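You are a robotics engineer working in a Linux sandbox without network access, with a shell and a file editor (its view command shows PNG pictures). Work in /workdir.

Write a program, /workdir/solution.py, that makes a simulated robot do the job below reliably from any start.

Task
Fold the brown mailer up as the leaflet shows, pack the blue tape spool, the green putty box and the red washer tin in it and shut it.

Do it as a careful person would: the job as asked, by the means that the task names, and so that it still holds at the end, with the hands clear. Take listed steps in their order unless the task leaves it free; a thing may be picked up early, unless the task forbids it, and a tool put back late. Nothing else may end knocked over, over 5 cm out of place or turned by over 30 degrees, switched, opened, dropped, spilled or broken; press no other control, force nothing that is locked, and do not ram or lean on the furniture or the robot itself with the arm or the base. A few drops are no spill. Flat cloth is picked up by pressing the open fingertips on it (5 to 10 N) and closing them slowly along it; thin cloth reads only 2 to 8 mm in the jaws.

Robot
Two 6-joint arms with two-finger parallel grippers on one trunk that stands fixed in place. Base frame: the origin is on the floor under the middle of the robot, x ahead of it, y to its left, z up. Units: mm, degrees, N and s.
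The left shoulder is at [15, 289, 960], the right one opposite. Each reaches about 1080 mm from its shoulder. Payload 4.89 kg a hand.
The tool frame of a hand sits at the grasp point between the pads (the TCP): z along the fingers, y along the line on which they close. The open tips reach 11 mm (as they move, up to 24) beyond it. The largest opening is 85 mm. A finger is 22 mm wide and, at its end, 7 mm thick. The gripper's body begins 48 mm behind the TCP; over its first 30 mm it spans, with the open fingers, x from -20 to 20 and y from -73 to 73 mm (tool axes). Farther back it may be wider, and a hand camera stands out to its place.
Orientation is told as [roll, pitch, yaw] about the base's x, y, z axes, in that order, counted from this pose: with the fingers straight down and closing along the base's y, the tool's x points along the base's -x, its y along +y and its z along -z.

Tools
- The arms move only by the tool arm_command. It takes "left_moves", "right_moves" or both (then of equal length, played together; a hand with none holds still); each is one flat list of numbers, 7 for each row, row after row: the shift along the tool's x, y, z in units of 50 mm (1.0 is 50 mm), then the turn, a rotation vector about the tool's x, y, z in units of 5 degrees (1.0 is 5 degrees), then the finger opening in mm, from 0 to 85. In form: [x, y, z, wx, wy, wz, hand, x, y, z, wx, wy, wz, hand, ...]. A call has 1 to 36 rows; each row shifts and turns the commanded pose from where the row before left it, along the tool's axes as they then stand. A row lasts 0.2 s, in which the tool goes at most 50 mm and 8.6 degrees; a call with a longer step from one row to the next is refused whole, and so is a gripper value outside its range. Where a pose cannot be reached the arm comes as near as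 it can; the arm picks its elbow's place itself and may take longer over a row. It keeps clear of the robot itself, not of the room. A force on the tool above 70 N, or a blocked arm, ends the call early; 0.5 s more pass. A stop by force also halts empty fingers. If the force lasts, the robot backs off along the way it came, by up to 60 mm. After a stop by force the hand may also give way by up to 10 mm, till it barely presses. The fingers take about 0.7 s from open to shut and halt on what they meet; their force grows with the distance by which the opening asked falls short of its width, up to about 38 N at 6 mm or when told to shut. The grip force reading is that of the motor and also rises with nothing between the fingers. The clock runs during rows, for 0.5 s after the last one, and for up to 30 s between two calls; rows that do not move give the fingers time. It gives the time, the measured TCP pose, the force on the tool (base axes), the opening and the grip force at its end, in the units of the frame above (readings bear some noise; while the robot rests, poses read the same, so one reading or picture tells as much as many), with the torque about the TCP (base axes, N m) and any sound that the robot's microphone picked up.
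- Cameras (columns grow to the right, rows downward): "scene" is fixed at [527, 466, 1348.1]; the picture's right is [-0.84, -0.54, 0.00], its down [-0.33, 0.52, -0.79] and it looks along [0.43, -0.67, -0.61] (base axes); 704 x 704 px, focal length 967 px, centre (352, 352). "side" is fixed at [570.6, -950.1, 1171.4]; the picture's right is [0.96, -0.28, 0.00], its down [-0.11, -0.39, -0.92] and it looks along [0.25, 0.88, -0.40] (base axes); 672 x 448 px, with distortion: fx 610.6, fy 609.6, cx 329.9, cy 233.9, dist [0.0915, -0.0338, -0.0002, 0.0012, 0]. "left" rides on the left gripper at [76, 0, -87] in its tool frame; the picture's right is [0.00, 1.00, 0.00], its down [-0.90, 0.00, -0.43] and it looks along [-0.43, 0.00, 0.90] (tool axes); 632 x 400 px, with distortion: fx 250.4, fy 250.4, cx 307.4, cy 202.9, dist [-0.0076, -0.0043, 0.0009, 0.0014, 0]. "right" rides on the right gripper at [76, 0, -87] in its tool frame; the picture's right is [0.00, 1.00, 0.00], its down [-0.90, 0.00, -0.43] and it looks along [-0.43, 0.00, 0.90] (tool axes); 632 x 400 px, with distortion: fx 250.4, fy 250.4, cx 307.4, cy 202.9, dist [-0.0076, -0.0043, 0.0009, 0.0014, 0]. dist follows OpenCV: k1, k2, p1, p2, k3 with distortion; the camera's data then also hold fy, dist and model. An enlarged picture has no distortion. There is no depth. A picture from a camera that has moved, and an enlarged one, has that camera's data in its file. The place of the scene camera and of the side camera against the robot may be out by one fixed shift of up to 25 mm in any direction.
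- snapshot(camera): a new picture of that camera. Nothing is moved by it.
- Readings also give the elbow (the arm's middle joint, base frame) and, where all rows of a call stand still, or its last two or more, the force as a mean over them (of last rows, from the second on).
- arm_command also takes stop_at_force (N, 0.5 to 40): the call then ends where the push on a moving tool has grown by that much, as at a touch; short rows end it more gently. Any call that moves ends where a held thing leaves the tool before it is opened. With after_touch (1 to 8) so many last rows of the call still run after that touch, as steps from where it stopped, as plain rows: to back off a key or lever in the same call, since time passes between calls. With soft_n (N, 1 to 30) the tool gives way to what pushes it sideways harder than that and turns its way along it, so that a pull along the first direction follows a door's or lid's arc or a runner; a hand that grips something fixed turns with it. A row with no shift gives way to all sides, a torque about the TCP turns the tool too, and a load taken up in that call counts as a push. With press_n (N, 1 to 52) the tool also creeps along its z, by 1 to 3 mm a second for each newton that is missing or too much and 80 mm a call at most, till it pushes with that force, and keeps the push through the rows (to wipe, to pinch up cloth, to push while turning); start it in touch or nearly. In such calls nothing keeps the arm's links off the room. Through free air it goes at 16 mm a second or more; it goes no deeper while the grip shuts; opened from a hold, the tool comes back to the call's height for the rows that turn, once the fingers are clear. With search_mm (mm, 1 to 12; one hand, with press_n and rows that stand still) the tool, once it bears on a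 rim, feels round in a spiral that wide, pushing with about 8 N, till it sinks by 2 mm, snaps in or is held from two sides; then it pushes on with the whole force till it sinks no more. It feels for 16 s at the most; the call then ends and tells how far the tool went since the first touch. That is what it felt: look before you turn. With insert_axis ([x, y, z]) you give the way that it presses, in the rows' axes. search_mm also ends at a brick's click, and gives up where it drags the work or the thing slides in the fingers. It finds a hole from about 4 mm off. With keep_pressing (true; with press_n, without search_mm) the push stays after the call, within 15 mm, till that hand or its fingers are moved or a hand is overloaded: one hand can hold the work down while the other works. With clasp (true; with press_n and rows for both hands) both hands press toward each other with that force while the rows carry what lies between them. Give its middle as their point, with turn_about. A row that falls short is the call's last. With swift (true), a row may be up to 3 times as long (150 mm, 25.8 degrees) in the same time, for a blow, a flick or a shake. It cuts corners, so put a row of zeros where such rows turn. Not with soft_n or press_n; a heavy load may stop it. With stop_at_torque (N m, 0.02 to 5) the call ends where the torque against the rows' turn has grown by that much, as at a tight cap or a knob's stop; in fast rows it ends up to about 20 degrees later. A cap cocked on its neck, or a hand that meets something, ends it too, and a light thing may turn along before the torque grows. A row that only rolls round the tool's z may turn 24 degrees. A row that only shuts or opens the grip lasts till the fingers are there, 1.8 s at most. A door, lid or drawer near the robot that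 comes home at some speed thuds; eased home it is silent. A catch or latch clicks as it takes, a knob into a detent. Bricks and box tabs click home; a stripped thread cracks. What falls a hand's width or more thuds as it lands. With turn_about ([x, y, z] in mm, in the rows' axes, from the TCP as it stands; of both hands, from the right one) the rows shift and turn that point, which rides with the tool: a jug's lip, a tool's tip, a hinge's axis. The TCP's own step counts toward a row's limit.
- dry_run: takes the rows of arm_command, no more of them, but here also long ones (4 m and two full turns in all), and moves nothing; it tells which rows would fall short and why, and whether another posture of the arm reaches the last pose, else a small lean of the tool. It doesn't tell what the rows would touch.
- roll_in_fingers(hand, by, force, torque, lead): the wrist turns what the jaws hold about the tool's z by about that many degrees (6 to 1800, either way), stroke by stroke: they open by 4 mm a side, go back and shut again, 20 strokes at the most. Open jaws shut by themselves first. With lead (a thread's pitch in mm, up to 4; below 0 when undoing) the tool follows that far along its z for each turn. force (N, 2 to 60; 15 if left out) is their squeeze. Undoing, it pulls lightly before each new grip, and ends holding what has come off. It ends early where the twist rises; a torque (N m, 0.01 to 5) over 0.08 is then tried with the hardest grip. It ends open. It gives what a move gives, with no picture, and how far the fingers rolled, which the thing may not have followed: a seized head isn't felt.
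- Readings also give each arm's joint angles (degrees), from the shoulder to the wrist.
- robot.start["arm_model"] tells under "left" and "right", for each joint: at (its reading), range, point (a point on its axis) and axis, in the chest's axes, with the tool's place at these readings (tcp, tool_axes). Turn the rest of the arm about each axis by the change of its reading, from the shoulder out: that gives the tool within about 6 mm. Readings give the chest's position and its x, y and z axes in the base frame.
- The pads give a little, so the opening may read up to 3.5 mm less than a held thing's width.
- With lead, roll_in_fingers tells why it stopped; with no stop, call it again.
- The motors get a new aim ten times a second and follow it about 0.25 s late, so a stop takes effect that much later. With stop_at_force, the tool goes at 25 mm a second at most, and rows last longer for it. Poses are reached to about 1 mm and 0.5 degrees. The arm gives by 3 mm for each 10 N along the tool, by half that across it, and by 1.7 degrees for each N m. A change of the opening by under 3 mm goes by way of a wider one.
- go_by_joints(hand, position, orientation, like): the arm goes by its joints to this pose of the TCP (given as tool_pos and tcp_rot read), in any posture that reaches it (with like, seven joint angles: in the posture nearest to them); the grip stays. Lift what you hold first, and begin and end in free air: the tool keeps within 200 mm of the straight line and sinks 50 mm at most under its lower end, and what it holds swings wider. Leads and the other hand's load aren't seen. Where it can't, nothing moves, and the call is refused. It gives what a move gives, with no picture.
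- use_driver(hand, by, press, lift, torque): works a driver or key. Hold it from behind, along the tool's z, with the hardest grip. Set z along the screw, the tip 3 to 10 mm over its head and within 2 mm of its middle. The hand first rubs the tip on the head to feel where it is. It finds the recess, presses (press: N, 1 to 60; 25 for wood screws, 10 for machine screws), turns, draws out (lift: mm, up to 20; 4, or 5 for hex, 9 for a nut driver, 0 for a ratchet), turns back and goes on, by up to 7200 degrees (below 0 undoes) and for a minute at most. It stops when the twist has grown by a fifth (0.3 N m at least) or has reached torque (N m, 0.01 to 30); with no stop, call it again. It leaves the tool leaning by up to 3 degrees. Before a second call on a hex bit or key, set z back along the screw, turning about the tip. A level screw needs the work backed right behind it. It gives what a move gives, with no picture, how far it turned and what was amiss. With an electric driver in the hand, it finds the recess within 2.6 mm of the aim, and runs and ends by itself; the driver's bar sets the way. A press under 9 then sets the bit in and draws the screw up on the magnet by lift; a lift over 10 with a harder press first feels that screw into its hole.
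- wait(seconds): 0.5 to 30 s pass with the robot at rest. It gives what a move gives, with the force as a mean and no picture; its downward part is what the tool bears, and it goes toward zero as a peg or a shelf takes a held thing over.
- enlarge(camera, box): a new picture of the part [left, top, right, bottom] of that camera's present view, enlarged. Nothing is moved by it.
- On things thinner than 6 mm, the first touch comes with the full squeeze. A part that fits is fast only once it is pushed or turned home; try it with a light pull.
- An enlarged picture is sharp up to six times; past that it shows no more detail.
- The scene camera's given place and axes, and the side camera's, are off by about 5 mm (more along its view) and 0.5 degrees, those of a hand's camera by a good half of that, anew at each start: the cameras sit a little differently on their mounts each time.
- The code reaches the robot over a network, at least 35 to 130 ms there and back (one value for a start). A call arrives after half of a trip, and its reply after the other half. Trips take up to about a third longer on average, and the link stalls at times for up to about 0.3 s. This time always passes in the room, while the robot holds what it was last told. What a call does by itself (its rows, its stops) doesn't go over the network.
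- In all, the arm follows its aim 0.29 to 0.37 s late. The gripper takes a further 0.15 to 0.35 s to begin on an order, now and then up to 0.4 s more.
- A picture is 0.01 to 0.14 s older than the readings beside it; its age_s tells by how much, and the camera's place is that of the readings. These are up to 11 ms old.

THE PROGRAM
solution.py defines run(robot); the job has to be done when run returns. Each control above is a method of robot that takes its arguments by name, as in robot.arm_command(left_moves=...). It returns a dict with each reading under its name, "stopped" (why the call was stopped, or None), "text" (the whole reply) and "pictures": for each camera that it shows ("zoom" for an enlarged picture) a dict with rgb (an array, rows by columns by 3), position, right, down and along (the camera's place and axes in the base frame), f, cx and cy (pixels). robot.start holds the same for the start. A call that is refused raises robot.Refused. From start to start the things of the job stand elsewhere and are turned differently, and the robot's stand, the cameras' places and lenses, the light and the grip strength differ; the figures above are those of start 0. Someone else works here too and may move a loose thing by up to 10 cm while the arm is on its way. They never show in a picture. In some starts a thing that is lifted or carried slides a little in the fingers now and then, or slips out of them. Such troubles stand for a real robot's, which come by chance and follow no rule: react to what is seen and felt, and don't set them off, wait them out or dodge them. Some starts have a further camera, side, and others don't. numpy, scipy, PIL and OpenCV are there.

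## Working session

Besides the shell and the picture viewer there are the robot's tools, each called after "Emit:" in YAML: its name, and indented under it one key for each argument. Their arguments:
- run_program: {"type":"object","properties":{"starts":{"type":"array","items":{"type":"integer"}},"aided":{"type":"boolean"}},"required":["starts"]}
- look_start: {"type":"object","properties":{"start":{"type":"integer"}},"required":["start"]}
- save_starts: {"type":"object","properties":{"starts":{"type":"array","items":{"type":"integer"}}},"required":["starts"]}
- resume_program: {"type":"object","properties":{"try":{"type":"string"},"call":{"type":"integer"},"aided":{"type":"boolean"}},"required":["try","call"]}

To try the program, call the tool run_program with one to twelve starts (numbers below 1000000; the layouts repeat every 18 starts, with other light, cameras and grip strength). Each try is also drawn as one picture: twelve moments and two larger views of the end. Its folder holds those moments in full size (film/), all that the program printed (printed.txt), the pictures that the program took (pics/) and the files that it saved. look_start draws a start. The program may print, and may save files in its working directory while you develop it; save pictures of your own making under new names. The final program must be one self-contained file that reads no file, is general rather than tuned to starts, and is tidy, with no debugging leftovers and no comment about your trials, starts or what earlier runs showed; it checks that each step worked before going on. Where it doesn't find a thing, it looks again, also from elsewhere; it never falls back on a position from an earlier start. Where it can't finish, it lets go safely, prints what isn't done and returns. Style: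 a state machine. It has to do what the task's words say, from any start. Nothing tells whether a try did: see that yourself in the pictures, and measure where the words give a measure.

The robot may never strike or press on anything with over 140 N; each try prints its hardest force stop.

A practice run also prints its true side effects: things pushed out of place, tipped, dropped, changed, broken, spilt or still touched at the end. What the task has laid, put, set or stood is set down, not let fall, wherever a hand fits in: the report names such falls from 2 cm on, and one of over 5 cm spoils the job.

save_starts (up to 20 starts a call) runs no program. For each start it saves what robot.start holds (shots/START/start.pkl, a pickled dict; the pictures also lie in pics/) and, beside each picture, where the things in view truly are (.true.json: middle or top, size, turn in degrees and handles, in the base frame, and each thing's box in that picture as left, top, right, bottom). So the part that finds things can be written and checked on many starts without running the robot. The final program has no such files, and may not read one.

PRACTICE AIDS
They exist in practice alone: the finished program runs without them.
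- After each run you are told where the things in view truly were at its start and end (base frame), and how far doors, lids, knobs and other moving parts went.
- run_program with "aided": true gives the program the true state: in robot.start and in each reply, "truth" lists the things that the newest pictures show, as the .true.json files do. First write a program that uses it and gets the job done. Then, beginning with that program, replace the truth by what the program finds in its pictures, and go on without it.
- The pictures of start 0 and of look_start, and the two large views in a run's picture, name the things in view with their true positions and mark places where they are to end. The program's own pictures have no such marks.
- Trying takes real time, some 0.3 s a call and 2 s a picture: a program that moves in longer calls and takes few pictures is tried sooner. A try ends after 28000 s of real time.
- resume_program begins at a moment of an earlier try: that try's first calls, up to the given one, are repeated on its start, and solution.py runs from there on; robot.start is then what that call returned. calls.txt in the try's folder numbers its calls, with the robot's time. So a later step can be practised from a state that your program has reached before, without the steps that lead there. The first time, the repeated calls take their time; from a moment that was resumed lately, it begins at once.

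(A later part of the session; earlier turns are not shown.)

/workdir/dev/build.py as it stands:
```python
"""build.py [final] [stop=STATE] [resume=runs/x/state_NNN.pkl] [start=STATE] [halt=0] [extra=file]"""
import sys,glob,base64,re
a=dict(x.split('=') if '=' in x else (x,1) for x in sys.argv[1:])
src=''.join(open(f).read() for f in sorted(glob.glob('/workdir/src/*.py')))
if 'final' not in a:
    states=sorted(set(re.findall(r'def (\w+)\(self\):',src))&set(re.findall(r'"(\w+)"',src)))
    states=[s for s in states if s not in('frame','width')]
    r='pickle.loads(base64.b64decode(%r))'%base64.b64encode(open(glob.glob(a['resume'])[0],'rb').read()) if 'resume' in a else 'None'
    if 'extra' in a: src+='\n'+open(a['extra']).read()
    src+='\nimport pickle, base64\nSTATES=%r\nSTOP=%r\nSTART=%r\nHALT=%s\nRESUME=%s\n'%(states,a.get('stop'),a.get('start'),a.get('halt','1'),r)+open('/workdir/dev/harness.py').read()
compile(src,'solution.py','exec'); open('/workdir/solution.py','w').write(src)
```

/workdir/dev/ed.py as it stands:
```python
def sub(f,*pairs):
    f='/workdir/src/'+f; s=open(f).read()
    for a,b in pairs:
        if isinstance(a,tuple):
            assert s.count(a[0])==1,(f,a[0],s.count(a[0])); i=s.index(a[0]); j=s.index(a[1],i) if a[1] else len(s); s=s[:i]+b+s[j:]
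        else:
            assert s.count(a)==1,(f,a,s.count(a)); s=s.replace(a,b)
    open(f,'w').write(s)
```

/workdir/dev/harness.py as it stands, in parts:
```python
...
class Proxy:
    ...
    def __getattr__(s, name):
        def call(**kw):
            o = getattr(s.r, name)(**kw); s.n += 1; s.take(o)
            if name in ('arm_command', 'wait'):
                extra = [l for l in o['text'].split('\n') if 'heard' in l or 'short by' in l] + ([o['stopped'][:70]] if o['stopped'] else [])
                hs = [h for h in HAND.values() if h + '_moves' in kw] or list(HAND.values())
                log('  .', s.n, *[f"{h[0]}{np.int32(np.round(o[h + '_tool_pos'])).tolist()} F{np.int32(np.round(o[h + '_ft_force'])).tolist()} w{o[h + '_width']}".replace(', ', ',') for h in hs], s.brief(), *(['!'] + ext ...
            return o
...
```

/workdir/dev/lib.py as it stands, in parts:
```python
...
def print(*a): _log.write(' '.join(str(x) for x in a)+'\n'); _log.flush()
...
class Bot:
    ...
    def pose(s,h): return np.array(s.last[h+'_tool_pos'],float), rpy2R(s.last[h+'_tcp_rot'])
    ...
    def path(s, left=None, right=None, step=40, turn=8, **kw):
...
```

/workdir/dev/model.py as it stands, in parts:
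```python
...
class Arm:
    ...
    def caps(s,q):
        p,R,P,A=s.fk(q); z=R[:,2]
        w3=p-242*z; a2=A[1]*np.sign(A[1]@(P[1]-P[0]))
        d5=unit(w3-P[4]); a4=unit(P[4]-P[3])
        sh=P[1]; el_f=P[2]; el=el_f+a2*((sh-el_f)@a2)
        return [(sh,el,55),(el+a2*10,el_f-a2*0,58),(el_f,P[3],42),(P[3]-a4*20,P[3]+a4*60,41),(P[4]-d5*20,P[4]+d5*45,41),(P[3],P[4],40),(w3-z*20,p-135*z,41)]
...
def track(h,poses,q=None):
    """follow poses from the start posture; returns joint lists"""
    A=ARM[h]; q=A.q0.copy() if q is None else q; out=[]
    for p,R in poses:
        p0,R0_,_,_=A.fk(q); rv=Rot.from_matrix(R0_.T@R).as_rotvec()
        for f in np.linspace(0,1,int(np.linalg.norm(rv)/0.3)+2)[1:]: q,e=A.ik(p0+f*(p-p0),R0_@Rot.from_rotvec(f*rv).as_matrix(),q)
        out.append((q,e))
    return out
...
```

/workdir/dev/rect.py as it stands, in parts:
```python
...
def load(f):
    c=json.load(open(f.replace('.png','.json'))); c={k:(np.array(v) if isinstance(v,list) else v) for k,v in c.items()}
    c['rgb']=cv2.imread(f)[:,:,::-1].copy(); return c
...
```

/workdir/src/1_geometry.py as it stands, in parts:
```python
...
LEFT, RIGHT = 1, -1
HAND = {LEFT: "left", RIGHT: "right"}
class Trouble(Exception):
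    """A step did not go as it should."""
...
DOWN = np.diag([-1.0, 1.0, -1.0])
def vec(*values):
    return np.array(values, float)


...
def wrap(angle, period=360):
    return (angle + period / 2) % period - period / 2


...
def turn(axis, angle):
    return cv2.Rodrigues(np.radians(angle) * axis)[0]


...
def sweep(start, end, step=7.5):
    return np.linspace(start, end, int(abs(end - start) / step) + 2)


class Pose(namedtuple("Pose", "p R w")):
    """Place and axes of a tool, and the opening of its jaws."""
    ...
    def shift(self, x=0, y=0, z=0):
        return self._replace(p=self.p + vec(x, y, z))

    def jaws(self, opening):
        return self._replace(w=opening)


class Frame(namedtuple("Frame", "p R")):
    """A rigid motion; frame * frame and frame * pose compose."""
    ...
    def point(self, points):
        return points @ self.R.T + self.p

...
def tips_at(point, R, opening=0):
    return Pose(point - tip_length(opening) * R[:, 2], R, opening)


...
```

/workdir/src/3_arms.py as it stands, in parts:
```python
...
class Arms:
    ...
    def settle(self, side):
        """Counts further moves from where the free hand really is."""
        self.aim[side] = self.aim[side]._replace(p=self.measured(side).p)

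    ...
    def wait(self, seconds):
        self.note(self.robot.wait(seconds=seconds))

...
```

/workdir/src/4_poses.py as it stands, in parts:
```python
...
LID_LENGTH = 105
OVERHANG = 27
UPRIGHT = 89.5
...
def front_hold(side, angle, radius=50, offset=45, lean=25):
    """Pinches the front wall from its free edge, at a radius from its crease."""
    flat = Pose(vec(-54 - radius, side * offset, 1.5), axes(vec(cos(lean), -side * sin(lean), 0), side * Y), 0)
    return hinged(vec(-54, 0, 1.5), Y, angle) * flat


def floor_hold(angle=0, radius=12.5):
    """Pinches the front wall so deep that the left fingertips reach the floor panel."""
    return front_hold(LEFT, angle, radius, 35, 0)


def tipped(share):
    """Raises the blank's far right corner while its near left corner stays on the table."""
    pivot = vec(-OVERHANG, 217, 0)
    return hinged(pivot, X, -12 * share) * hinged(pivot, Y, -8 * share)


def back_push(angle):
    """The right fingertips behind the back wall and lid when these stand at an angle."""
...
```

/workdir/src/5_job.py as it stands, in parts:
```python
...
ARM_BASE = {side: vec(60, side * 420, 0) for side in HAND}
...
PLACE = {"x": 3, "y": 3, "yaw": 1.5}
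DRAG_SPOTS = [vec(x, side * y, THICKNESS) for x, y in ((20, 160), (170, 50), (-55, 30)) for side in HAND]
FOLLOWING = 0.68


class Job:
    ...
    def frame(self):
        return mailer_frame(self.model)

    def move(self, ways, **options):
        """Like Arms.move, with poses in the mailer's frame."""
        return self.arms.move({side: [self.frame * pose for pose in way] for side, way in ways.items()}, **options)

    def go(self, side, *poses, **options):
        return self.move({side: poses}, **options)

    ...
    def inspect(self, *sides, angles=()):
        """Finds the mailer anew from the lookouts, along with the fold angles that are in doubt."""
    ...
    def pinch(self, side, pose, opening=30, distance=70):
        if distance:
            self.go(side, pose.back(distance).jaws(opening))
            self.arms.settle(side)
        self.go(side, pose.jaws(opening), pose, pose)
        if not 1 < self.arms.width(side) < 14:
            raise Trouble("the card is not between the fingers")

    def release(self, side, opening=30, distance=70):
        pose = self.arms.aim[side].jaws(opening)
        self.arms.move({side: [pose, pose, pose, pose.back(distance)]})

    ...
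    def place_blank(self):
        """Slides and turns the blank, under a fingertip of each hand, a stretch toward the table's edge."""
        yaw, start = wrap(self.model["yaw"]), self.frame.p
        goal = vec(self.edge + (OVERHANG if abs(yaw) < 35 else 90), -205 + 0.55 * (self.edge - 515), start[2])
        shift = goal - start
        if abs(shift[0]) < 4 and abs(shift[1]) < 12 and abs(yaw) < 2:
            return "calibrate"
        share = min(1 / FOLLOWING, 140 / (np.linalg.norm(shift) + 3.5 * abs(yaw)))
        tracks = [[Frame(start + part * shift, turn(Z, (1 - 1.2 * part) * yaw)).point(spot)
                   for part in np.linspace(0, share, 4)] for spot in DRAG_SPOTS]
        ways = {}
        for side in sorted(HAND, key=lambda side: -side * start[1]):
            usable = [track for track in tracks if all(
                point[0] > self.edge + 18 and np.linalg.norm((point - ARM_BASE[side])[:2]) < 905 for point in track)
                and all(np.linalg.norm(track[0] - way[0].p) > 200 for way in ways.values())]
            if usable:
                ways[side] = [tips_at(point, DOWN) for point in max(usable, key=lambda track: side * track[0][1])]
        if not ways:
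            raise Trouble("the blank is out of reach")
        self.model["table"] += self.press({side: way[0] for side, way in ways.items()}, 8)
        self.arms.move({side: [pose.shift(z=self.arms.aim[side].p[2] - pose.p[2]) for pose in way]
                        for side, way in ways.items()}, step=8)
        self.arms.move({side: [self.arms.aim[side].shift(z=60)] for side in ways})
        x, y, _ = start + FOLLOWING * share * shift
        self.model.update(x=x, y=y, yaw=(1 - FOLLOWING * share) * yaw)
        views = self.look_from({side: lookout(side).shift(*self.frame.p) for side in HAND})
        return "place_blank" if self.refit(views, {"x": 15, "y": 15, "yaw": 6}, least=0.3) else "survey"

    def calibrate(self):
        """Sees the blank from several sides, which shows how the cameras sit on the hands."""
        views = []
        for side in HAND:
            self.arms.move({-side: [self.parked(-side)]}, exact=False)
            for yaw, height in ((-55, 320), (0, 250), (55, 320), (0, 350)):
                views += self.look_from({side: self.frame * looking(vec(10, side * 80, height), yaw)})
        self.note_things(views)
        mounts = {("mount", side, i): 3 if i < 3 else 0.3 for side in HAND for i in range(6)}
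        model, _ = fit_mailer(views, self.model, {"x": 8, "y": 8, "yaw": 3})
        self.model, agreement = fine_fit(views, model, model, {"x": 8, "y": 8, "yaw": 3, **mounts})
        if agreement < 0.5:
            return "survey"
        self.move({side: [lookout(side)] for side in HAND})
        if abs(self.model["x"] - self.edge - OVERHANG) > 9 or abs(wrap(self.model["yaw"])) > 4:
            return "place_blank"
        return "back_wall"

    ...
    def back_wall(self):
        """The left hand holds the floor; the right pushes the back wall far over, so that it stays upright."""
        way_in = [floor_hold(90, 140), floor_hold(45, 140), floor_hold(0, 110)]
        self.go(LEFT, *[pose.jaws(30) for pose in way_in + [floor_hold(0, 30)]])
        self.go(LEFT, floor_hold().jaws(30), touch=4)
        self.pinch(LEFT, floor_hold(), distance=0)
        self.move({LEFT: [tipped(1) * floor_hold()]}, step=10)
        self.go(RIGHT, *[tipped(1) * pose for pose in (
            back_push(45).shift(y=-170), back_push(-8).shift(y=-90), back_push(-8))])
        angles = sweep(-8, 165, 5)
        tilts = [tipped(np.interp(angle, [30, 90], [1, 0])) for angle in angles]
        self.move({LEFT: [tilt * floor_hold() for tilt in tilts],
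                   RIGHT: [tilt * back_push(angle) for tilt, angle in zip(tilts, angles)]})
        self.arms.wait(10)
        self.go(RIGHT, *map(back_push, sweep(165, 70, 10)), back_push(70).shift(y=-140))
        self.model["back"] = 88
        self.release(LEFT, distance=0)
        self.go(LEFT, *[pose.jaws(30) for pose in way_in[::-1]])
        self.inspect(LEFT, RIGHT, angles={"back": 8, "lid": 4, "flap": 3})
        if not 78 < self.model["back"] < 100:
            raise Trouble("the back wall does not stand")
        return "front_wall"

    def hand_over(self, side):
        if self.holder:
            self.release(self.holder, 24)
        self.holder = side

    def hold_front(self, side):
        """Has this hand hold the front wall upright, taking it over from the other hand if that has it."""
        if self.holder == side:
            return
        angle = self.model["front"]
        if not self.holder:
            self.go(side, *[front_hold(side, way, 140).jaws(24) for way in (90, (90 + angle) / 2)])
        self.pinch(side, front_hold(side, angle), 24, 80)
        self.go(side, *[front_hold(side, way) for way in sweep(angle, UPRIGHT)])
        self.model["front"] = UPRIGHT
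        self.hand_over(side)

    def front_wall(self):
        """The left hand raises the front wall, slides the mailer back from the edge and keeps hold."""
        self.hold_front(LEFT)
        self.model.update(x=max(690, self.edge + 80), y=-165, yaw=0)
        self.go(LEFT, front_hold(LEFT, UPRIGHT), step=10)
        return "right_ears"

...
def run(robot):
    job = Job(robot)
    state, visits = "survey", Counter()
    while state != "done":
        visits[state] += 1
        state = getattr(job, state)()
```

```bash
cd /workdir; cat > dev/t18.py <<'E'
import pickle,numpy as np,model as m
out=pickle.load(open('/workdir/runs/042_start35/probe.pkl','rb'))
for P,bad,body in out:
    tr=m.track('left',[(m.V(592,37,961),m.R0)]+[p[:2] for p in P])[1:]
    if not bad: print('ok',np.int32(P[-1][0]),np.int32(tr[-1][0])); continue
    i=bad[0]-1; q=tr[i][0]; c=m.ARM['left'].caps(q); t,R,J,A=m.ARM['left'].fk(q)
    print('B' if body else '-',np.int32(P[i][0]),np.int32(q),'el',np.int32(c[0][1]),'elf',np.int32(J[2]),'w2',np.int32(J[4]),'w3',np.int32(t-242*R[:,2]))
E
cd dev; python3 t18.py
```

```text
B [ 456 -250  721] [ 65  95  45 230 155 -89] el [107 -22 922] elf [227  30 922] w2 [ 213 -250  621] w3 [ 213 -249  721]
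B [ 436 -250  721] [ 61  86  70 247 126 -90] el [141 -18 984] elf [256  43 984] w2 [ 216 -147  621] w3 [ 216 -147  721]
B [ 452 -250  755] [ 65  71  76 197 148 -53] el [ 105   -3 1094] elf [ 224   51 1094] w2 [ 196 -190  762] w3 [ 224 -249  838]
B [ 422 -250  755] [ 61  70  89 227 123 -68] el [ 129    3 1105] elf [ 244   65 1105] w2 [ 198 -115  737] w3 [ 215 -147  830]
- [ 414 -250  778] [ 65  57  86 174 138 -38] el [  82   34 1185] elf [ 201   88 1185] w2 [ 180 -171  867] w3 [ 215 -249  917]
B [ 414 -250  778] [ 59  58  97 211 115 -56] el [ 122   37 1181] elf [ 235  102 1181] w2 [205 -97 822] w3 [ 234 -147  904]
B [ 456 -150  721] [ 61  86  70 247 151 -89] el [139 -19 983] elf [254  42 983] w2 [ 213 -150  621] w3 [ 213 -149  721]
B [ 436 -150  721] [ 55  83  89 262 120 -90] el [ 183   -6 1010] elf [ 291   67 1010] w2 [216 -47 621] w3 [216 -47 721]
B [ 462 -150  755] [ 59  66  93 214 144 -59] el [ 135   12 1127] elf [ 249   78 1127] w2 [205 -99 757] w3 [ 234 -149  838]
B [ 422 -150  755] [ 55  66 105 242 117 -71] el [ 165   18 1126] elf [ 274   92 1126] w2 [196 -18 737] w3 [215 -47 830]
ok [ 284 -150  778] [ 73  47 110 179 141 -26]
B [ 414 -150  778] [ 53  54 113 224 110 -60] el [ 152   58 1205] elf [ 258  135 1205] w2 [201  -2 821] w3 [234 -47 904]
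B [456 -50 721] [ 56  83  88 262 146 -90] el [ 180   -7 1009] elf [ 289   65 1009] w2 [213 -50 621] w3 [213 -49 721]
- [476 -50 721] [ 43  82 101 273 108 -90] el [ 273   30 1012] elf [ 363  126 1012] w2 [256  52 621] w3 [257  51 721]
B [462 -50 755] [ 54  64 108 231 139 -64] el [ 173   28 1142] elf [ 279  104 1142] w2 [203  -7 753] w3 [234 -49 838]
B [422 -50 755] [ 47  67 119 257 109 -74] el [ 223   38 1125] elf [ 319  126 1125] w2 [193  76 736] w3 [215  52 830]
B [424 -50 778] [ 54  49 118 207 132 -50] el [ 131   77 1237] elf [ 238  152 1237] w2 [181  13 854] w3 [225 -49 917]
B [424 -50 778] [ 44  53 127 238 102 -65] el [ 208   82 1212] elf [ 299  175 1212] w2 [206  89 820] w3 [244  52 904]
- [486  50 721] [ 44  82 101 273 134 -89] el [ 263   25 1012] elf [ 355  118 1012] w2 [243  50 621] w3 [245  48 721]
- [566  50 721] [ 23  83 104 273  88 -90] el [ 394  127 1009] elf [ 445  248 1009] w2 [345 152 621] w3 [353 149 720]
B [462  50 755] [ 45  65 121 249 132 -70] el [ 230   48 1139] elf [ 324  139 1139] w2 [202  82 749] w3 [234  50 838]
B [432  50 755] [ 33  70 131 273  96 -79] el [ 321   85 1098] elf [ 392  195 1098] w2 [199 169 735] w3 [227 151 830]
B [444  50 778] [ 44  49 130 225 125 -60] el [ 192   96 1238] elf [ 284  190 1238] w2 [195  98 846] w3 [245  50 917]
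B [434  50 778] [ 30  55 139 253  90 -73] el [ 295  123 1198] elf [ 361  237 1198] w2 [209 178 819] w3 [254 152 904]
- [566 150 721] [ 24  83 106 273 114 -89] el [ 385  117 1006] elf [ 440  235 1006] w2 [322 150 620] w3 [334 145 719]
- [566 150 721] [  6  86 113 273  71 -90] el [465 234 989] elf [480 364 989] w2 [336 253 619] w3 [364 250 715]
B [462 150 755] [ 32  69 132 268 120 -77] el [ 320   90 1111] elf [ 391  200 1111] w2 [201 171 746] w3 [234 150 838]
- [522 150 755] [  7  71 132 273  71 -87] el [ 442  232 1093] elf [ 459  362 1093] w2 [283 256 736] w3 [319 251 829]
B [454 150 778] [ 30  52 141 244 114 -71] el [ 279  131 1220] elf [ 345  244 1220] w2 [201 181 840] w3 [255 150 917]
B [444 150 778] [  8  62 148 268  72 -84] el [ 411  225 1155] elf [ 431  354 1155] w2 [210 260 820] w3 [264 252 904]
```

```bash
cd /workdir; cat > /tmp/e.py <<'E'
import sys; sys.path.insert(0,'/workdir/dev')
from ed import sub
sub('4_poses.py',
('OVERHANG = 27','OVERHANG = 29'),
(('def floor_hold(','def tipped'),'''def floor_hold(radius=12.5):
    """Pinches the front wall so deep that the left fingertips reach the floor panel."""
    return front_hold(LEFT, 0, radius, 35, 0)


def way_to_floor_hold():
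    """Takes the front wall between wide jaws while the wrist is still high, where the trunk leaves it room."""
    return [Pose(vec(x, 35, z), turn(Y, pitch) @ floor_hold().R, 85) for x, z, pitch in (
        (-125, 150, 90), (-112, 55, 48), (-106, 1.5, 42), (-73, 1.5, 36), (-72, 1.5, 0))]


'''))
sub('5_job.py',
(('        share = min(1 / FOLLOWING','        self.model["table"] +='),'''        share = min(1 / FOLLOWING, 140 / (np.linalg.norm(shift) + 3.5 * abs(yaw)))

        def track(spot, twist):
            points = [Frame(start + part * shift, turn(Z, yaw + part * twist)).point(spot) for part in np.linspace(0, share, 4)]
            return [tips_at(np.maximum(point, (self.edge + 15, -np.inf, 0)), DOWN) for point in points]

        spots = {}
        for side in sorted(HAND, key=lambda side: -side * start[1]):
            usable = [spot for spot in DRAG_SPOTS if self.frame.point(spot)[0] > self.edge + 25
                      and all(np.linalg.norm(spot - other) > 200 for other in spots.values())
                      and all(np.linalg.norm((pose.p - ARM_BASE[side])[:2]) < 905 for pose in track(spot, -yaw))]
            if usable:
                spots[side] = max(usable, key=lambda spot: side * self.frame.point(spot)[1])
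        if not spots:
            raise Trouble("the blank is out of reach")
        twist = -yaw * (len(spots) - 1)
        ways = {side: track(spot, 1.2 * twist) for side, spot in spots.items()}
'''),
('yaw=(1 - FOLLOWING * share) * yaw)','yaw=yaw + FOLLOWING * share * twist)'),
('((20, 160), (170, 50), (-55, 30))','((25, 160), (170, 50), (-55, 30))'),
('abs(self.model["x"] - self.edge - OVERHANG) > 9 or abs(wrap(self.model["yaw"])) > 4','abs(self.model["x"] - self.edge - OVERHANG) > 7 or abs(wrap(self.model["yaw"])) > 3'),
(('        way_in = [floor_hold(90','        self.move({LEFT: [tipped(1)'),'''        self.go(LEFT, *way_to_floor_hold(), *[floor_hold(18).jaws(30)] * 3)
        self.arms.settle(LEFT)
        self.go(LEFT, floor_hold().jaws(30), touch=4)
        self.pinch(LEFT, floor_hold(), distance=0)
'''),
(('        angles = sweep(-8, 165, 5)','    def hand_over'),'''        for start, end in ((-8, 10), (10, 20), (20, 30), (30, 45), (45, 60), (60, 90), (90, 165)):
            angles = sweep(start, end, 5)
            tilts = [tipped(np.interp(angle, [30, 90], [1, 0])) for angle in angles]
            self.move({LEFT: [tilt * floor_hold() for tilt in tilts],
                       RIGHT: [tilt * back_push(angle) for tilt, angle in zip(tilts, angles)]})
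        self.arms.wait(10)
        self.go(RIGHT, *map(back_push, sweep(165, 70, 10)), back_push(70).shift(y=-140))
        self.model.update(back=88, x=self.edge + 37, yaw=0)
        self.go(LEFT, floor_hold())
        self.inspect(RIGHT, angles={"back": 8, "lid": 4, "flap": 3})
        if not 78 < self.model["back"] < 100:
            raise Trouble("the back wall does not stand")
        return "front_wall"

'''),
(('        angle = self.model["front"]\n','        self.model["front"] = UPRIGHT'),'''        if not self.holder:
            self.go(side, front_hold(side, 90, 140).jaws(24))
        self.pinch(side, front_hold(side, self.model["front"]), 24, 80)
        self.go(side, front_hold(side, UPRIGHT))
'''),
('''        self.hold_front(LEFT)
        self.model.update(x=max(690, self.edge + 80), y=-165, yaw=0)
''','''        self.release(LEFT, 24, 0)
        self.pinch(LEFT, front_hold(LEFT, 0), 24, 0)
        self.go(LEFT, *[front_hold(LEFT, angle) for angle in sweep(0, UPRIGHT)])
        self.holder = LEFT
        self.model.update(front=UPRIGHT, x=max(690, self.edge + 80), y=-165, yaw=0)
'''),
('''        visits[state] += 1
''','''        visits[state] += 1
        if visits[state] > VISITS.get(state, 3):
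            break
'''),
('FOLLOWING = 0.68\n','FOLLOWING = 0.68\nVISITS = {"survey": 8, "place_blank": 25, "pack": 10, "pick": 16, "put_in": 9}\n'))
s=open('/workdir/dev/harness.py').read()
s=s.replace(""" w{o[h + '_width']}".replace""",""" w{o[h + '_width']}{' g%.0f' % o[h + '_grasp_force'] if o[h + '_grasp_force'] > 8 else ''}".replace""")
open('/workdir/dev/harness.py','w').write(s)
E
python3 /tmp/e.py; python3 dev/build.py stop=right_ears; python3 - <<'E'
import json,glob
for k in range(18):
    T=[t for f in glob.glob(f'/workdir/shots/{k}/pics/*.true.json') for t in json.load(open(f))['things'] if t['name']=='screen board']
    print(k,T[0]['centre'][:2] if T else None,end='; ')
E
```

```text
0 None; 1 None; 2 [795.0, 305.0]; 3 None; 4 None; 5 [845.0, 405.0]; 6 None; 7 None; 8 None; 9 None; 10 None; 11 None; 12 None; 13 None; 14 None; 15 [845.0, 405.0]; 16 None; 17 None; 
```

Emit:
run_program:
  starts: [35,31,30]
  aided: true

```text
start 35: the program ran to its end; ended at 170 s after 86 calls; force stops 0; side effects: kit box front is still touched; picture: runs/043_start35/film.png
truly, at the start (base frame, mm): brown mailer middle [692.0, -206.0, 721.0], turned -107.0 degrees; blue tape spool middle [915.0, -11.0, 728.0], turned 25.0 degrees; brown mailer inside top [696.0, -207.0, 723.0], turned -107.0 degrees; green putty box middle [893.0, -397.0, 729.0], turned 154.0 degrees; red washer tin middle [794.0, 152.0, 728.0], turned -27.0 degrees; brown mailer right front ear middle [580.0, -289.0, 721.0], turned to -0.0 degrees (shut 90.0, open 0.0); brown mailer right inner wall middle [636.0, -384.0, 721.0], turned to 0.0 degrees (shut 90.0, open 0.0); brown mailer right wall top middle [646.0, -353.0, 721.0], turned to 0.0 degrees (shut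 90.0, open 0.0); brown mailer right outer wall middle [655.0, -322.0, 721.0], turned to -0.0 degrees (shut 90.0, open 0.0); brown mailer front wall middle [613.0, -181.0, 721.0], turned to 0.0 degrees (shut 90.0, open 0.0); brown mailer left front ear middle [648.0, -73.0, 721.0], turned to -0.0 degrees (shut 90.0, open 0.0); brown mailer right back ear middle [736.0, -338.0, 721.0], turned to 0.0 degrees (shut 90.0, open 0.0); brown mailer left inner wall middle [748.0, -27.0, 721.0], turned to 0.0 degrees (shut 90.0, open 0.0); brown mailer left wall top middle [739.0, -58.0, 721.0], turned to 0.0 degrees (shut 90.0, open 0.0); brown mailer left outer wall middle [729.0, -89.0, 721.0], turned to -0.0 degrees (shut 90.0, open 0.0); yellow screen middle [687.0, 355.0, 741.0], turned -90.0 degrees
truly, at the end (base frame, mm): brown mailer middle [689.0, -166.0, 722.0], turned -90.0 degrees; blue tape spool middle [915.0, -11.0, 728.0], turned 25.0 degrees; brown mailer inside top [693.0, -166.0, 723.0], turned -90.0 degrees; green putty box middle [893.0, -397.0, 729.0], turned 154.0 degrees; red washer tin middle [794.0, 152.0, 728.0], turned -27.0 degrees; brown mailer front wall middle [635.0, -165.0, 750.0], turned to 89.4 degrees (shut 90.0, open 0.0); brown mailer left front ear middle [636.0, -52.0, 749.0], turned to 0.0 degrees (shut 90.0, open 0.0); brown mailer left outer wall middle [690.0, -43.0, 722.0], turned to 0.1 degrees (shut 90.0, open 0.0); brown mailer back wall middle [746.0, -166.0, 751.0], turned to 83.8 degrees (shut 90.0, open 0.0); brown mailer left wall top middle [690.0, -11.0, 722.0], turned to 0.1 degrees (shut 90.0, open 0.0); brown mailer left back ear middle [756.0, -54.0, 748.0], turned to -22.8 degrees (shut 90.0, open 0.0); brown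 mailer lid middle [755.0, -166.0, 831.0], turned to 0.4 degrees (shut 90.0, open 0.0); brown mailer left lid wing middle [756.0, -63.0, 832.0], turned to 0.0 degrees (shut 90.0, open 0.0); brown mailer left inner wall middle [691.0, 21.0, 722.0], turned to 0.1 degrees (shut 90.0, open 0.0); brown mailer right front ear middle [634.0, -279.0, 749.0], turned to 0.0 degrees (shut 90.0, open 0.0); brown mailer right outer wall middle [688.0, -288.0, 722.0], turned to 0.1 degrees (shut 90.0, open 0.0)
truly, parts that move: brown mailer right front ear turns from 90 (shut) to 0 (open) degrees: -0 at the start, -0 to -0 on the way, 0 at the end; brown mailer right inner wall turns from 90 (shut) to 0 (open) degrees: 0 at the start, 0 to 0.2 on the way, 0.1 at the end; brown mailer right wall top turns from 90 (shut) to 0 (open) degrees: 0 at the start, -0.2 to 0.1 on the way, -0.1 at the end; brown mailer right outer wall turns from 90 (shut) to 0 (open) degrees: -0 at the start, -0 to 0.3 on the way, 0.1 at the end; brown mailer front wall turns from 90 (shut) to 0 (open) degrees: 0 at the start, -0.2 to 89.4 on the way, 89.4 at the end; brown mailer left front ear turns from 90 (shut) to 0 (open) degrees: -0 at the start, -0 to -0 on the way, 0 at the end; brown mailer right back ear turns from 90 (shut) to 0 (open) degrees: 0 at the start, -34.3 to 0 on the way, -17.2 at the end; brown mailer left inner wall turns from 90 (shut) to 0 (open) degrees: 0 at the start, 0 to 0.2 on the way, 0.1 at the end

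start 31: the program ran to its end; ended at 171 s after 83 calls; force stops 0; side effects: kit box front is still touched; picture: runs/043_start31/film.png
truly, at the start (base frame, mm): brown mailer middle [778.0, -159.0, 721.0], turned -119.0 degrees; blue tape spool middle [762.0, 104.0, 728.0], turned 10.0 degrees; brown mailer inside top [782.0, -161.0, 723.0], turned -119.0 degrees; green putty box middle [1044.0, -367.0, 729.0], turned -34.0 degrees; red washer tin middle [981.0, 3.0, 728.0], turned -18.0 degrees; brown mailer right inner wall middle [688.0, -323.0, 721.0], turned to 0.0 degrees (shut 90.0, open 0.0); brown mailer left front ear middle [762.0, -20.0, 721.0], turned to -0.0 degrees (shut 90.0, open 0.0); brown mailer right front ear middle [652.0, -219.0, 721.0], turned to -0.0 degrees (shut 90.0, open 0.0); brown mailer right wall top middle [703.0, -295.0, 721.0], turned to 0.0 degrees (shut 90.0, open 0.0); brown mailer right outer wall middle [719.0, -266.0, 721.0], turned to -0.0 degrees (shut 90.0, open 0.0); yellow screen middle [787.0, 355.0, 741.0], turned -90.0 degrees; brown mailer front wall middle [706.0, -119.0, 721.0], turned to 0.0 degrees (shut 90.0, open 0.0); brown mailer left wall top middle [853.0, -24.0, 721.0], turned to 0.0 degrees (shut 90.0, open 0.0); brown mailer right back ear middle [795.0, -298.0, 721.0], turned to 0.0 degrees (shut 90.0, open 0.0); brown mailer left outer wall middle [838.0, -52.0, 721.0], turned to -0.0 degrees (shut 90.0, open 0.0); brown mailer left inner wall middle [869.0, 4.0, 721.0], turned to 0.0 degrees (shut 90.0, open 0.0)
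truly, at the end (base frame, mm): brown mailer middle [699.0, -169.0, 721.0], turned -90.0 degrees; blue tape spool middle [762.0, 104.0, 728.0], turned 10.0 degrees; brown mailer inside top [703.0, -169.0, 723.0], turned -90.0 degrees; green putty box middle [1044.0, -367.0, 729.0], turned -34.0 degrees; red washer tin middle [981.0, 3.0, 728.0], turned -18.0 degrees; brown mailer front wall middle [645.0, -169.0, 750.0], turned to 89.3 degrees (shut 90.0, open 0.0); brown mailer left front ear middle [645.0, -55.0, 749.0], turned to 0.0 degrees (shut 90.0, open 0.0); brown mailer left outer wall middle [700.0, -46.0, 722.0], turned to 0.2 degrees (shut 90.0, open 0.0); brown mailer back wall middle [757.0, -169.0, 750.0], turned to 82.9 degrees (shut 90.0, open 0.0); brown mailer left wall top middle [700.0, -14.0, 722.0], turned to -0.1 degrees (shut 90.0, open 0.0); brown mailer left back ear middle [765.0, -57.0, 748.0], turned to -20.5 degrees (shut 90.0, open 0.0); brown mailer lid middle [767.0, -169.0, 831.0], turned to 0.4 degrees (shut 90.0, open 0.0); brown mailer left lid wing middle [767.0, -66.0, 832.0], turned to 0.0 degrees (shut 90.0, open 0.0); brown mailer left inner wall middle [700.0, 18.0, 722.0], turned to 0.1 degrees (shut 90.0, open 0.0); brown mailer right front ear middle [645.0, -282.0, 749.0], turned to 0.0 degrees (shut 90.0, open 0.0); brown mailer right outer wall middle [699.0, -291.0, 722.0], turned to 0.2 degrees (shut 90.0, open 0.0)
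truly, parts that move: brown mailer right inner wall turns from 90 (shut) to 0 (open) degrees: 0 at the start, 0 to 0.2 on the way, 0.1 at the end; brown mailer left front ear turns from 90 (shut) to 0 (open) degrees: -0 at the start, -0 to -0 on the way, 0 at the end; brown mailer right front ear turns from 90 (shut) to 0 (open) degrees: -0 at the start, -0 to -0 on the way, 0 at the end; brown mailer right wall top turns from 90 (shut) to 0 (open) degrees: 0 at the start, -0.1 to 0 on the way, -0.1 at the end; brown mailer right outer wall turns from 90 (shut) to 0 (open) degrees: -0 at the start, -0 to 0.4 on the way, 0.2 at the end; brown mailer front wall turns from 90 (shut) to 0 (open) degrees: 0 at the start, -0.1 to 89.3 on the way, 89.3 at the end; brown mailer left wall top turns from 90 (shut) to 0 (open) degrees: 0 at the start, -0.1 to 0.3 on the way, -0.1 at the end; brown mailer right back ear turns from 90 (shut) to 0 (open) degrees: 0 at the start, -32.6 to 0 on the way, -16.2 at the end

start 30: the program ran to its end; ended at 144 s after 66 calls; force stops 0; side effects: kit box front is still touched; picture: runs/043_start30/film.png
truly, at the start (base frame, mm): brown mailer middle [688.0, -134.0, 721.0], turned -107.0 degrees; blue tape spool middle [723.0, 144.0, 728.0], turned -110.0 degrees; brown mailer inside top [692.0, -135.0, 723.0], turned -107.0 degrees; green putty box middle [1036.0, -411.0, 729.0], turned 0.0 degrees; red washer tin middle [880.0, 63.0, 728.0], turned 29.0 degrees; yellow screen middle [737.0, 355.0, 741.0], turned -90.0 degrees; yellow screen middle [795.0, 355.0, 741.0], turned -90.0 degrees; brown mailer right inner wall middle [633.0, -312.0, 721.0], turned to 0.0 degrees (shut 90.0, open 0.0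); brown mailer right wall top middle [642.0, -282.0, 721.0], turned to 0.0 degrees (shut 90.0, open 0.0); screen board middle [795.0, 355.0, 729.0], turned -90.0 degrees; brown mailer right outer wall middle [652.0, -251.0, 721.0], turned to -0.0 degrees (shut 90.0, open 0.0); brown mailer right front ear middle [577.0, -218.0, 721.0], turned to -0.0 degrees (shut 90.0, open 0.0); brown mailer left inner wall middle [744.0, 44.0, 721.0], turned to 0.0 degrees (shut 90.0, open 0.0); yellow screen middle [853.0, 355.0, 741.0], turned -90.0 degrees; brown mailer right back ear middle [732.0, -267.0, 721.0], turned to 0.0 degrees (shut 90.0, open 0.0); brown mailer left wall top middle [735.0, 14.0, 721.0], turned to 0.0 degrees (shut 90.0, open 0.0)
truly, at the end (base frame, mm): brown mailer middle [690.0, -168.0, 722.0], turned -90.0 degrees; blue tape spool middle [723.0, 144.0, 728.0], turned -110.0 degrees; brown mailer inside top [694.0, -168.0, 723.0], turned -90.0 degrees; green putty box middle [1036.0, -411.0, 729.0], turned 0.0 degrees; red washer tin middle [880.0, 63.0, 728.0], turned 29.0 degrees; brown mailer front wall middle [635.0, -168.0, 750.0], turned to 88.9 degrees (shut 90.0, open 0.0); brown mailer left front ear middle [636.0, -54.0, 749.0], turned to 0.0 degrees (shut 90.0, open 0.0); brown mailer left outer wall middle [691.0, -46.0, 722.0], turned to 0.1 degrees (shut 90.0, open 0.0); brown mailer back wall middle [747.0, -169.0, 750.0], turned to 83.2 degrees (shut 90.0, open 0.0); brown mailer left wall top middle [691.0, -13.0, 722.0], turned to -0.1 degrees (shut 90.0, open 0.0); brown mailer left back ear middle [757.0, -57.0, 748.0], turned to -22.4 degrees (shut 90.0, open 0.0); brown mailer lid middle [757.0, -169.0, 831.0], turned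 to 0.2 degrees (shut 90.0, open 0.0); brown mailer left lid wing middle [758.0, -66.0, 832.0], turned to 0.0 degrees (shut 90.0, open 0.0); brown mailer left inner wall middle [691.0, 18.0, 722.0], turned to 0.1 degrees (shut 90.0, open 0.0); brown mailer right front ear middle [635.0, -281.0, 749.0], turned to 0.0 degrees (shut 90.0, open 0.0); brown mailer right outer wall middle [689.0, -291.0, 722.0], turned to 0.1 degrees (shut 90.0, open 0.0)
truly, parts that move: brown mailer right inner wall turns from 90 (shut) to 0 (open) degrees: 0 at the start, 0 to 0.2 on the way, 0.1 at the end; brown mailer right wall top turns from 90 (shut) to 0 (open) degrees: 0 at the start, -0.2 to 0.1 on the way, -0.1 at the end; brown mailer right outer wall turns from 90 (shut) to 0 (open) degrees: -0 at the start, -0 to 0.2 on the way, 0.1 at the end; brown mailer right front ear turns from 90 (shut) to 0 (open) degrees: -0 at the start, -0 to -0 on the way, 0 at the end; brown mailer left inner wall turns from 90 (shut) to 0 (open) degrees: 0 at the start, 0 to 0.2 on the way, 0.1 at the end; brown mailer right back ear turns from 90 (shut) to 0 (open) degrees: 0 at the start, -34.1 to 0 on the way, -17.1 at the end; brown mailer left wall top turns from 90 (shut) to 0 (open) degrees: 0 at the start, -0.1 to 0.1 on the way, -0.1 at the end; brown mailer right lid wing turns from 90 (shut) to 0 (open) degrees: 0 at the start, 0 to 2.7 on the way, 1.4 at the end
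```

```bash
cd /workdir; sed -n '/back_wall call/,$p' runs/043_start31/log.txt | cut -c1-140;  for s in 35 30; do grep -c "place_blank call" runs/043_start$s/log.txt; sed -n '/back_wall call/,$p' runs/043_start$s/log.txt | cut -c1-140 | sed -n '4p;9,12p;16,18p'; done; sed -n '/== pack/,$p' runs/040_start34/log.txt | grep -E "^(==| items| fit|TROUBLE)|!" | sed -E 's/stopped in row ([0-9]+) \([a-z ]*\): the force on the tool changed.*/touch/' | cut -c1-150
```

```text
== back_wall call 62 t 107.3 T 652,-149,722 y0 t0 
  . 63 l[580,-114,721] F[0,-1,-1] w30.3 T 652,-149,722 y0 t0 
  . 64 l[585,-113,721] F[0,-1,0] w30.3 T 652,-149,722 y0 t0 
  . 65 l[585,-113,721] F[0,0,2] w2.9 g15 T 652,-149,722 y0 t1 
  . 66 l[584,-108,754] F[-1,0,0] w2.9 g15 T 650,-142,771 y0 t14 
  . 67 r[805,-256,789] F[-1,0,0] w0.1 g16 T 650,-142,770 y0 t14 
  . 68 l[583,-109,754] F[1,1,1] w3.4 g15 r[805,-249,818] F[0,-2,0] w0.1 g16 T 649,-141,773 y0 t16 bw4
  . 69 l[583,-109,754] F[-1,1,1] w3.6 g15 r[801,-245,835] F[1,0,-1] w0.1 g16 T 649,-141,776 y0 t18 bw7 fw4
  . 70 l[583,-108,754] F[-2,0,0] w4.2 g16 r[794,-241,850] F[1,0,-1] w0.1 g16 T 648,-140,779 y0 t21 bw10 fw7 l4
  . 71 l[584,-111,747] F[-2,1,1] w5.1 g18 r[783,-245,849] F[2,0,-1] w0.1 g16 T 647,-144,772 y0 t22 bw13 fw12 l5
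  . 72 l[583,-111,738] F[-4,1,1] w6.1 g19 r[766,-247,844] F[4,-1,-1] w0.1 g16 T 645,-145,764 y-1 t25 bw16 fw18 l5 rlw8
  . 73 l[584,-111,722] F[-3,3,0] w5.5 g18 r[722,-250,820] F[3,-3,0] w0.1 g10 T 649,-148,736 y-1 t16 bw67 fw15
  . 74 l[584,-111,722] F[-5,5,-2] w3.3 g16 r[670,-200,766] F[9,-7,20] w0.1 g16 T 649,-149,721 y-3 t0 bw149 rbe-32
  . 75 l[583,-111,722] F[-5,4,-2] w3.3 g15 r[670,-199,766] F[8,-6,19] w0.1 g16 T 649,-149,721 y-3 t0 bw150 rbe-33
  . 76 r[755,-392,810] F[0,0,1] w0.1 g16 T 651,-151,723 y-3 t1 bw89 lbe-20 rbe-16
  . 77 l[591,-113,722] F[0,0,0] w2.6 g15 T 657,-151,723 y-3 t1 bw89 lbe-20 rbe-16
  . 78 r[645,-362,960] F[1,0,0] w85.2 T 656,-152,723 y-3 t1 bw89 lbe-20 rbe-16
 fit 79 r q0.58 x=654.8 y=-148.9 yaw=-2.8 back=87.5 lid=3.1 flap=0.3 err [-1.2  3.1  0.2]
== front_wall call 79 t 160.5 T 656,-152,723 y-3 t1 bw89 lbe-20 rbe-16
  . 80 l[591,-113,722] F[0,0,0] w23.7 T 657,-151,721 y-2 t0 bw88 fw4 lbe-20 rbe-16
  . 81 l[552,-98,722] F[-1,0,0] w2.9 g16 T 657,-151,724 y-2 t3 bw87 fw3 lbe-20 rbe-16
  . 82 l[604,-101,775] F[2,0,5] w3.5 g16 T 657,-152,721 y-3 t0 bw83 fw88 lbe-20 rbe-16
  . 83 l[645,-120,775] F[-2,2,6] w3.5 g15 T 699,-169,721 y0 t0 bw83 fw89 lbe-20 rbe-16
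== right_ears call 83 t 170.5 T 699,-169,721 y0 t0 bw83 fw89 lbe-20 rbe-16
== end 83 170.5 T 699,-169,721 y0 t0 bw83 fw89 lbe-20 rbe-16 edge 620.2 table 719.908696284493 mounts [-2.5 -1.7  1.7 -0.3 -0.1  0.   0.2  2
5
  . 68 l[483,-164,722] F[-1,0,0] w2.7 g34 T 549,-199,722 y-1 t0 
  . 73 l[481,-161,754] F[-3,2,0] w3.7 g34 r[691,-296,850] F[3,-1,-1] w0.0 g32 T 546,-193,775 y-1 t18 bw15 fw4 l7
  . 74 l[481,-162,748] F[-3,0,2] w3.7 g35 r[678,-299,849] F[3,1,0] w0.0 g31 T 546,-196,764 y-2 t14 bw30 fw5 l7
  . 75 l[480,-162,738] F[-3,1,-1] w3.7 g34 r[662,-300,844] F[2,-1,1] w0.0 g29 T 546,-197,750 y-1 t10 bw48 fw4 l7
  . 76 l[482,-164,722] F[-2,1,-2] w3.6 g35 r[619,-301,819] F[2,-1,1] w0.0 g32 T 547,-200,723 y-1 t1 bw85 l6
  . 80 l[491,-165,722] F[0,1,-1] w2.6 g34 T 557,-200,722 y-1 t0 bw89 lbe-23 rbe-17
  . 81 r[548,-413,961] F[0,0,0] w84.5 T 556,-200,722 y-1 t0 bw89 lbe-23 rbe-17
 fit 82 r q0.68 x=555.7 y=-200.6 yaw=-0.8 back=87.5 lid=3.0 flap=0.0 err [-0.3 -0.6  0.2]
3
  . 48 l[527,-143,722] F[-1,0,0] w2.7 g36 T 595,-180,722 y0 t0 
  . 53 l[527,-140,755] F[-2,0,1] w3.6 g37 r[738,-271,850] F[2,-1,-1] w0.2 g33 T 593,-173,776 y0 t18 bw15 fw5 l6
  . 54 l[527,-142,747] F[-4,0,0] w3.6 g36 r[727,-276,848] F[3,0,0] w0.2 g31 T 593,-176,764 y0 t15 bw30 fw5 l6
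  . 55 l[527,-142,738] F[-3,2,0] w3.6 g36 r[709,-277,843] F[3,-1,0] w0.2 g31 T 593,-178,751 y0 t11 bw47 fw5 l6
  . 56 l[526,-144,723] F[-2,1,-1] w3.2 g36 r[666,-278,819] F[1,-1,0] w0.2 g31 T 594,-180,723 y0 t1 bw87 l4
  . 60 l[539,-144,722] F[0,0,0] w3.0 g36 T 607,-180,722 y0 t0 bw89 lbe-22 rbe-17
  . 61 r[598,-394,962] F[0,0,0] w85.2 T 607,-180,722 y0 t0 bw89 lbe-22 rbe-17
 fit 62 r q0.66 x=605.9 y=-178.0 yaw=-0.5 back=87.9 lid=2.5 flap=-0.4 err [-1.1  2.  -0.5]
== pack call 145 t 346.9 T 751,-164,721 y0 t0 bw87 fw83 liw97 lwt82 riw96 rwt84
 items ('blue', [148, 381, 8], 0) ('green', [213, -234, 9], 0) ('red', [292, 217, 8], 0)
 fit 148 lr q0.69 x=750.0 y=-164.0 yaw=-0.4 front=85.6 back=86.7 lid=0.4 err [-1.   0.  -0.4]
== pick call 151 t 355.0 T 751,-164,721 y0 t0 bw87 fw83 liw97 lwt82 riw96 rwt84
== pick call 158 t 363.4 T 751,-164,721 y0 t0 bw87 fw83 liw97 lwt82 riw96 rwt84
== put_in call 167 t 375.8 T 751,-164,721 y0 t0 bw87 fw83 liw97 lwt82 riw96 rwt84
  . 171 l[768,-147,749] F[0,0,0] w51.7 T 751,-164,721 y0 t0 bw87 fw83 liw97 lwt82 riw96 rwt84 ! touch
== pack call 177 t 399.8 T 751,-164,721 y0 t0 bw87 fw83 liw97 lwt82 riw96 rwt84
 items ('blue', [28, 44, 11], 0) ('green', [211, -234, 9], 0) ('red', [291, 217, 8], 0)
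 fit 180 lr q0.69 x=750.3 y=-164.3 yaw=-0.3 front=85.6 back=86.9 lid=0.0 err [-0.7 -0.3 -0.3]
== pick call 183 t 408.7 T 751,-164,721 y0 t0 bw87 fw83 liw97 lwt82 riw96 rwt84
== put_in call 192 t 422.3 T 751,-164,721 y0 t0 bw87 fw83 liw97 lwt82 riw96 rwt84
  . 196 r[747,-192,755] F[1,0,1] w30.1 T 751,-164,721 y0 t0 bw87 fw83 liw97 lwt82 riw96 rwt84 ! touch
== pack call 202 t 448.3 T 751,-165,721 y0 t0 bw87 fw83 liw97 lwt82 riw96 rwt84
 items ('blue', [27, 44, 11], 0) ('green', [4, -56, 12], 0) ('red', [290, 217, 8], 0)
 fit 205 lr q0.69 x=750.3 y=-164.7 yaw=-0.3 front=85.6 back=87.0 lid=-0.1 err [-0.7  0.3 -0.3]
== pick call 208 t 458.1 T 751,-165,721 y0 t0 bw87 fw83 liw97 lwt82 riw96 rwt84
  . 240 l[1039,52,761] F[1,1,2] w0.0 T 751,-165,721 y0 t0 bw87 fw83 liw97 lwt82 riw96 rwt84 ! touch
== pick call 243 t 478.4 T 751,-165,721 y0 t0 bw87 fw83 liw97 lwt82 riw96 rwt84
== put_in call 252 t 491.1 T 751,-165,721 y0 t0 bw87 fw83 liw97 lwt82 riw96 rwt84
  . 256 l[728,-164,750] F[0,1,0] w45.7 T 751,-165,721 y0 t0 bw87 fw83 liw97 lwt82 riw96 rwt84 ! touch
== pack call 258 t 508.2 T 751,-165,721 y0 t0 bw87 fw83 liw97 lwt82 riw96 rwt84
 items ('blue', [27, 45, 11], 0) ('green', [4, -55, 12], 0) ('red', [-18, 1, 11], 0)
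 fit 261 lr q0.69 x=750.1 y=-164.7 yaw=-0.3 front=85.7 back=87.0 lid=-0.2 err [-0.9  0.3 -0.3]
== wings call 264 t 517.5 T 751,-165,721 y0 t0 bw87 fw83 liw97 lwt82 riw96 rwt84
 fit 267 lr q0.68 x=750.1 y=-164.6 yaw=-0.3 front=85.6 back=87.0 lid=-0.1 err [-0.9  0.4 -0.3]
 fit 277 rl q0.81 x=745.0 y=-164.7 yaw=-0.1 front=85.1 back=87.0 lid=1.5 err [-0.   0.3 -0.1]
 fit 287 lr q0.84 x=741.6 y=-163.6 yaw=-0.9 front=85.1 back=86.7 lid=1.8 lw=90.0 rw=89.7 err [-0.4  0.4  0.1]
== flap call 287 t 583.1 T 742,-164,721 y-1 t0 bw87 fw83 liw97 lwt82 riw96 rwt84
== shut call 298 t 614.0 T 741,-164,722 y-1 t0 bw87 fw83 liw98 lwt82 riw96 rwt84 tf52
 fit 316 lr q0.88 x=735.5 y=-163.4 yaw=-1.0 front=86.3 back=87.8 lid=89.2 err [-1.5  0.6  0. ]
== end 316 655.4 T 737,-164,721 y-1 t0 bw91 fw83 liw97 lwt82 l91 riw96 rwt84 tf88 edge 669.9 table 719.808696284493 mounts [-0.6  2.3  1.4 -0.1 -0.  -
```

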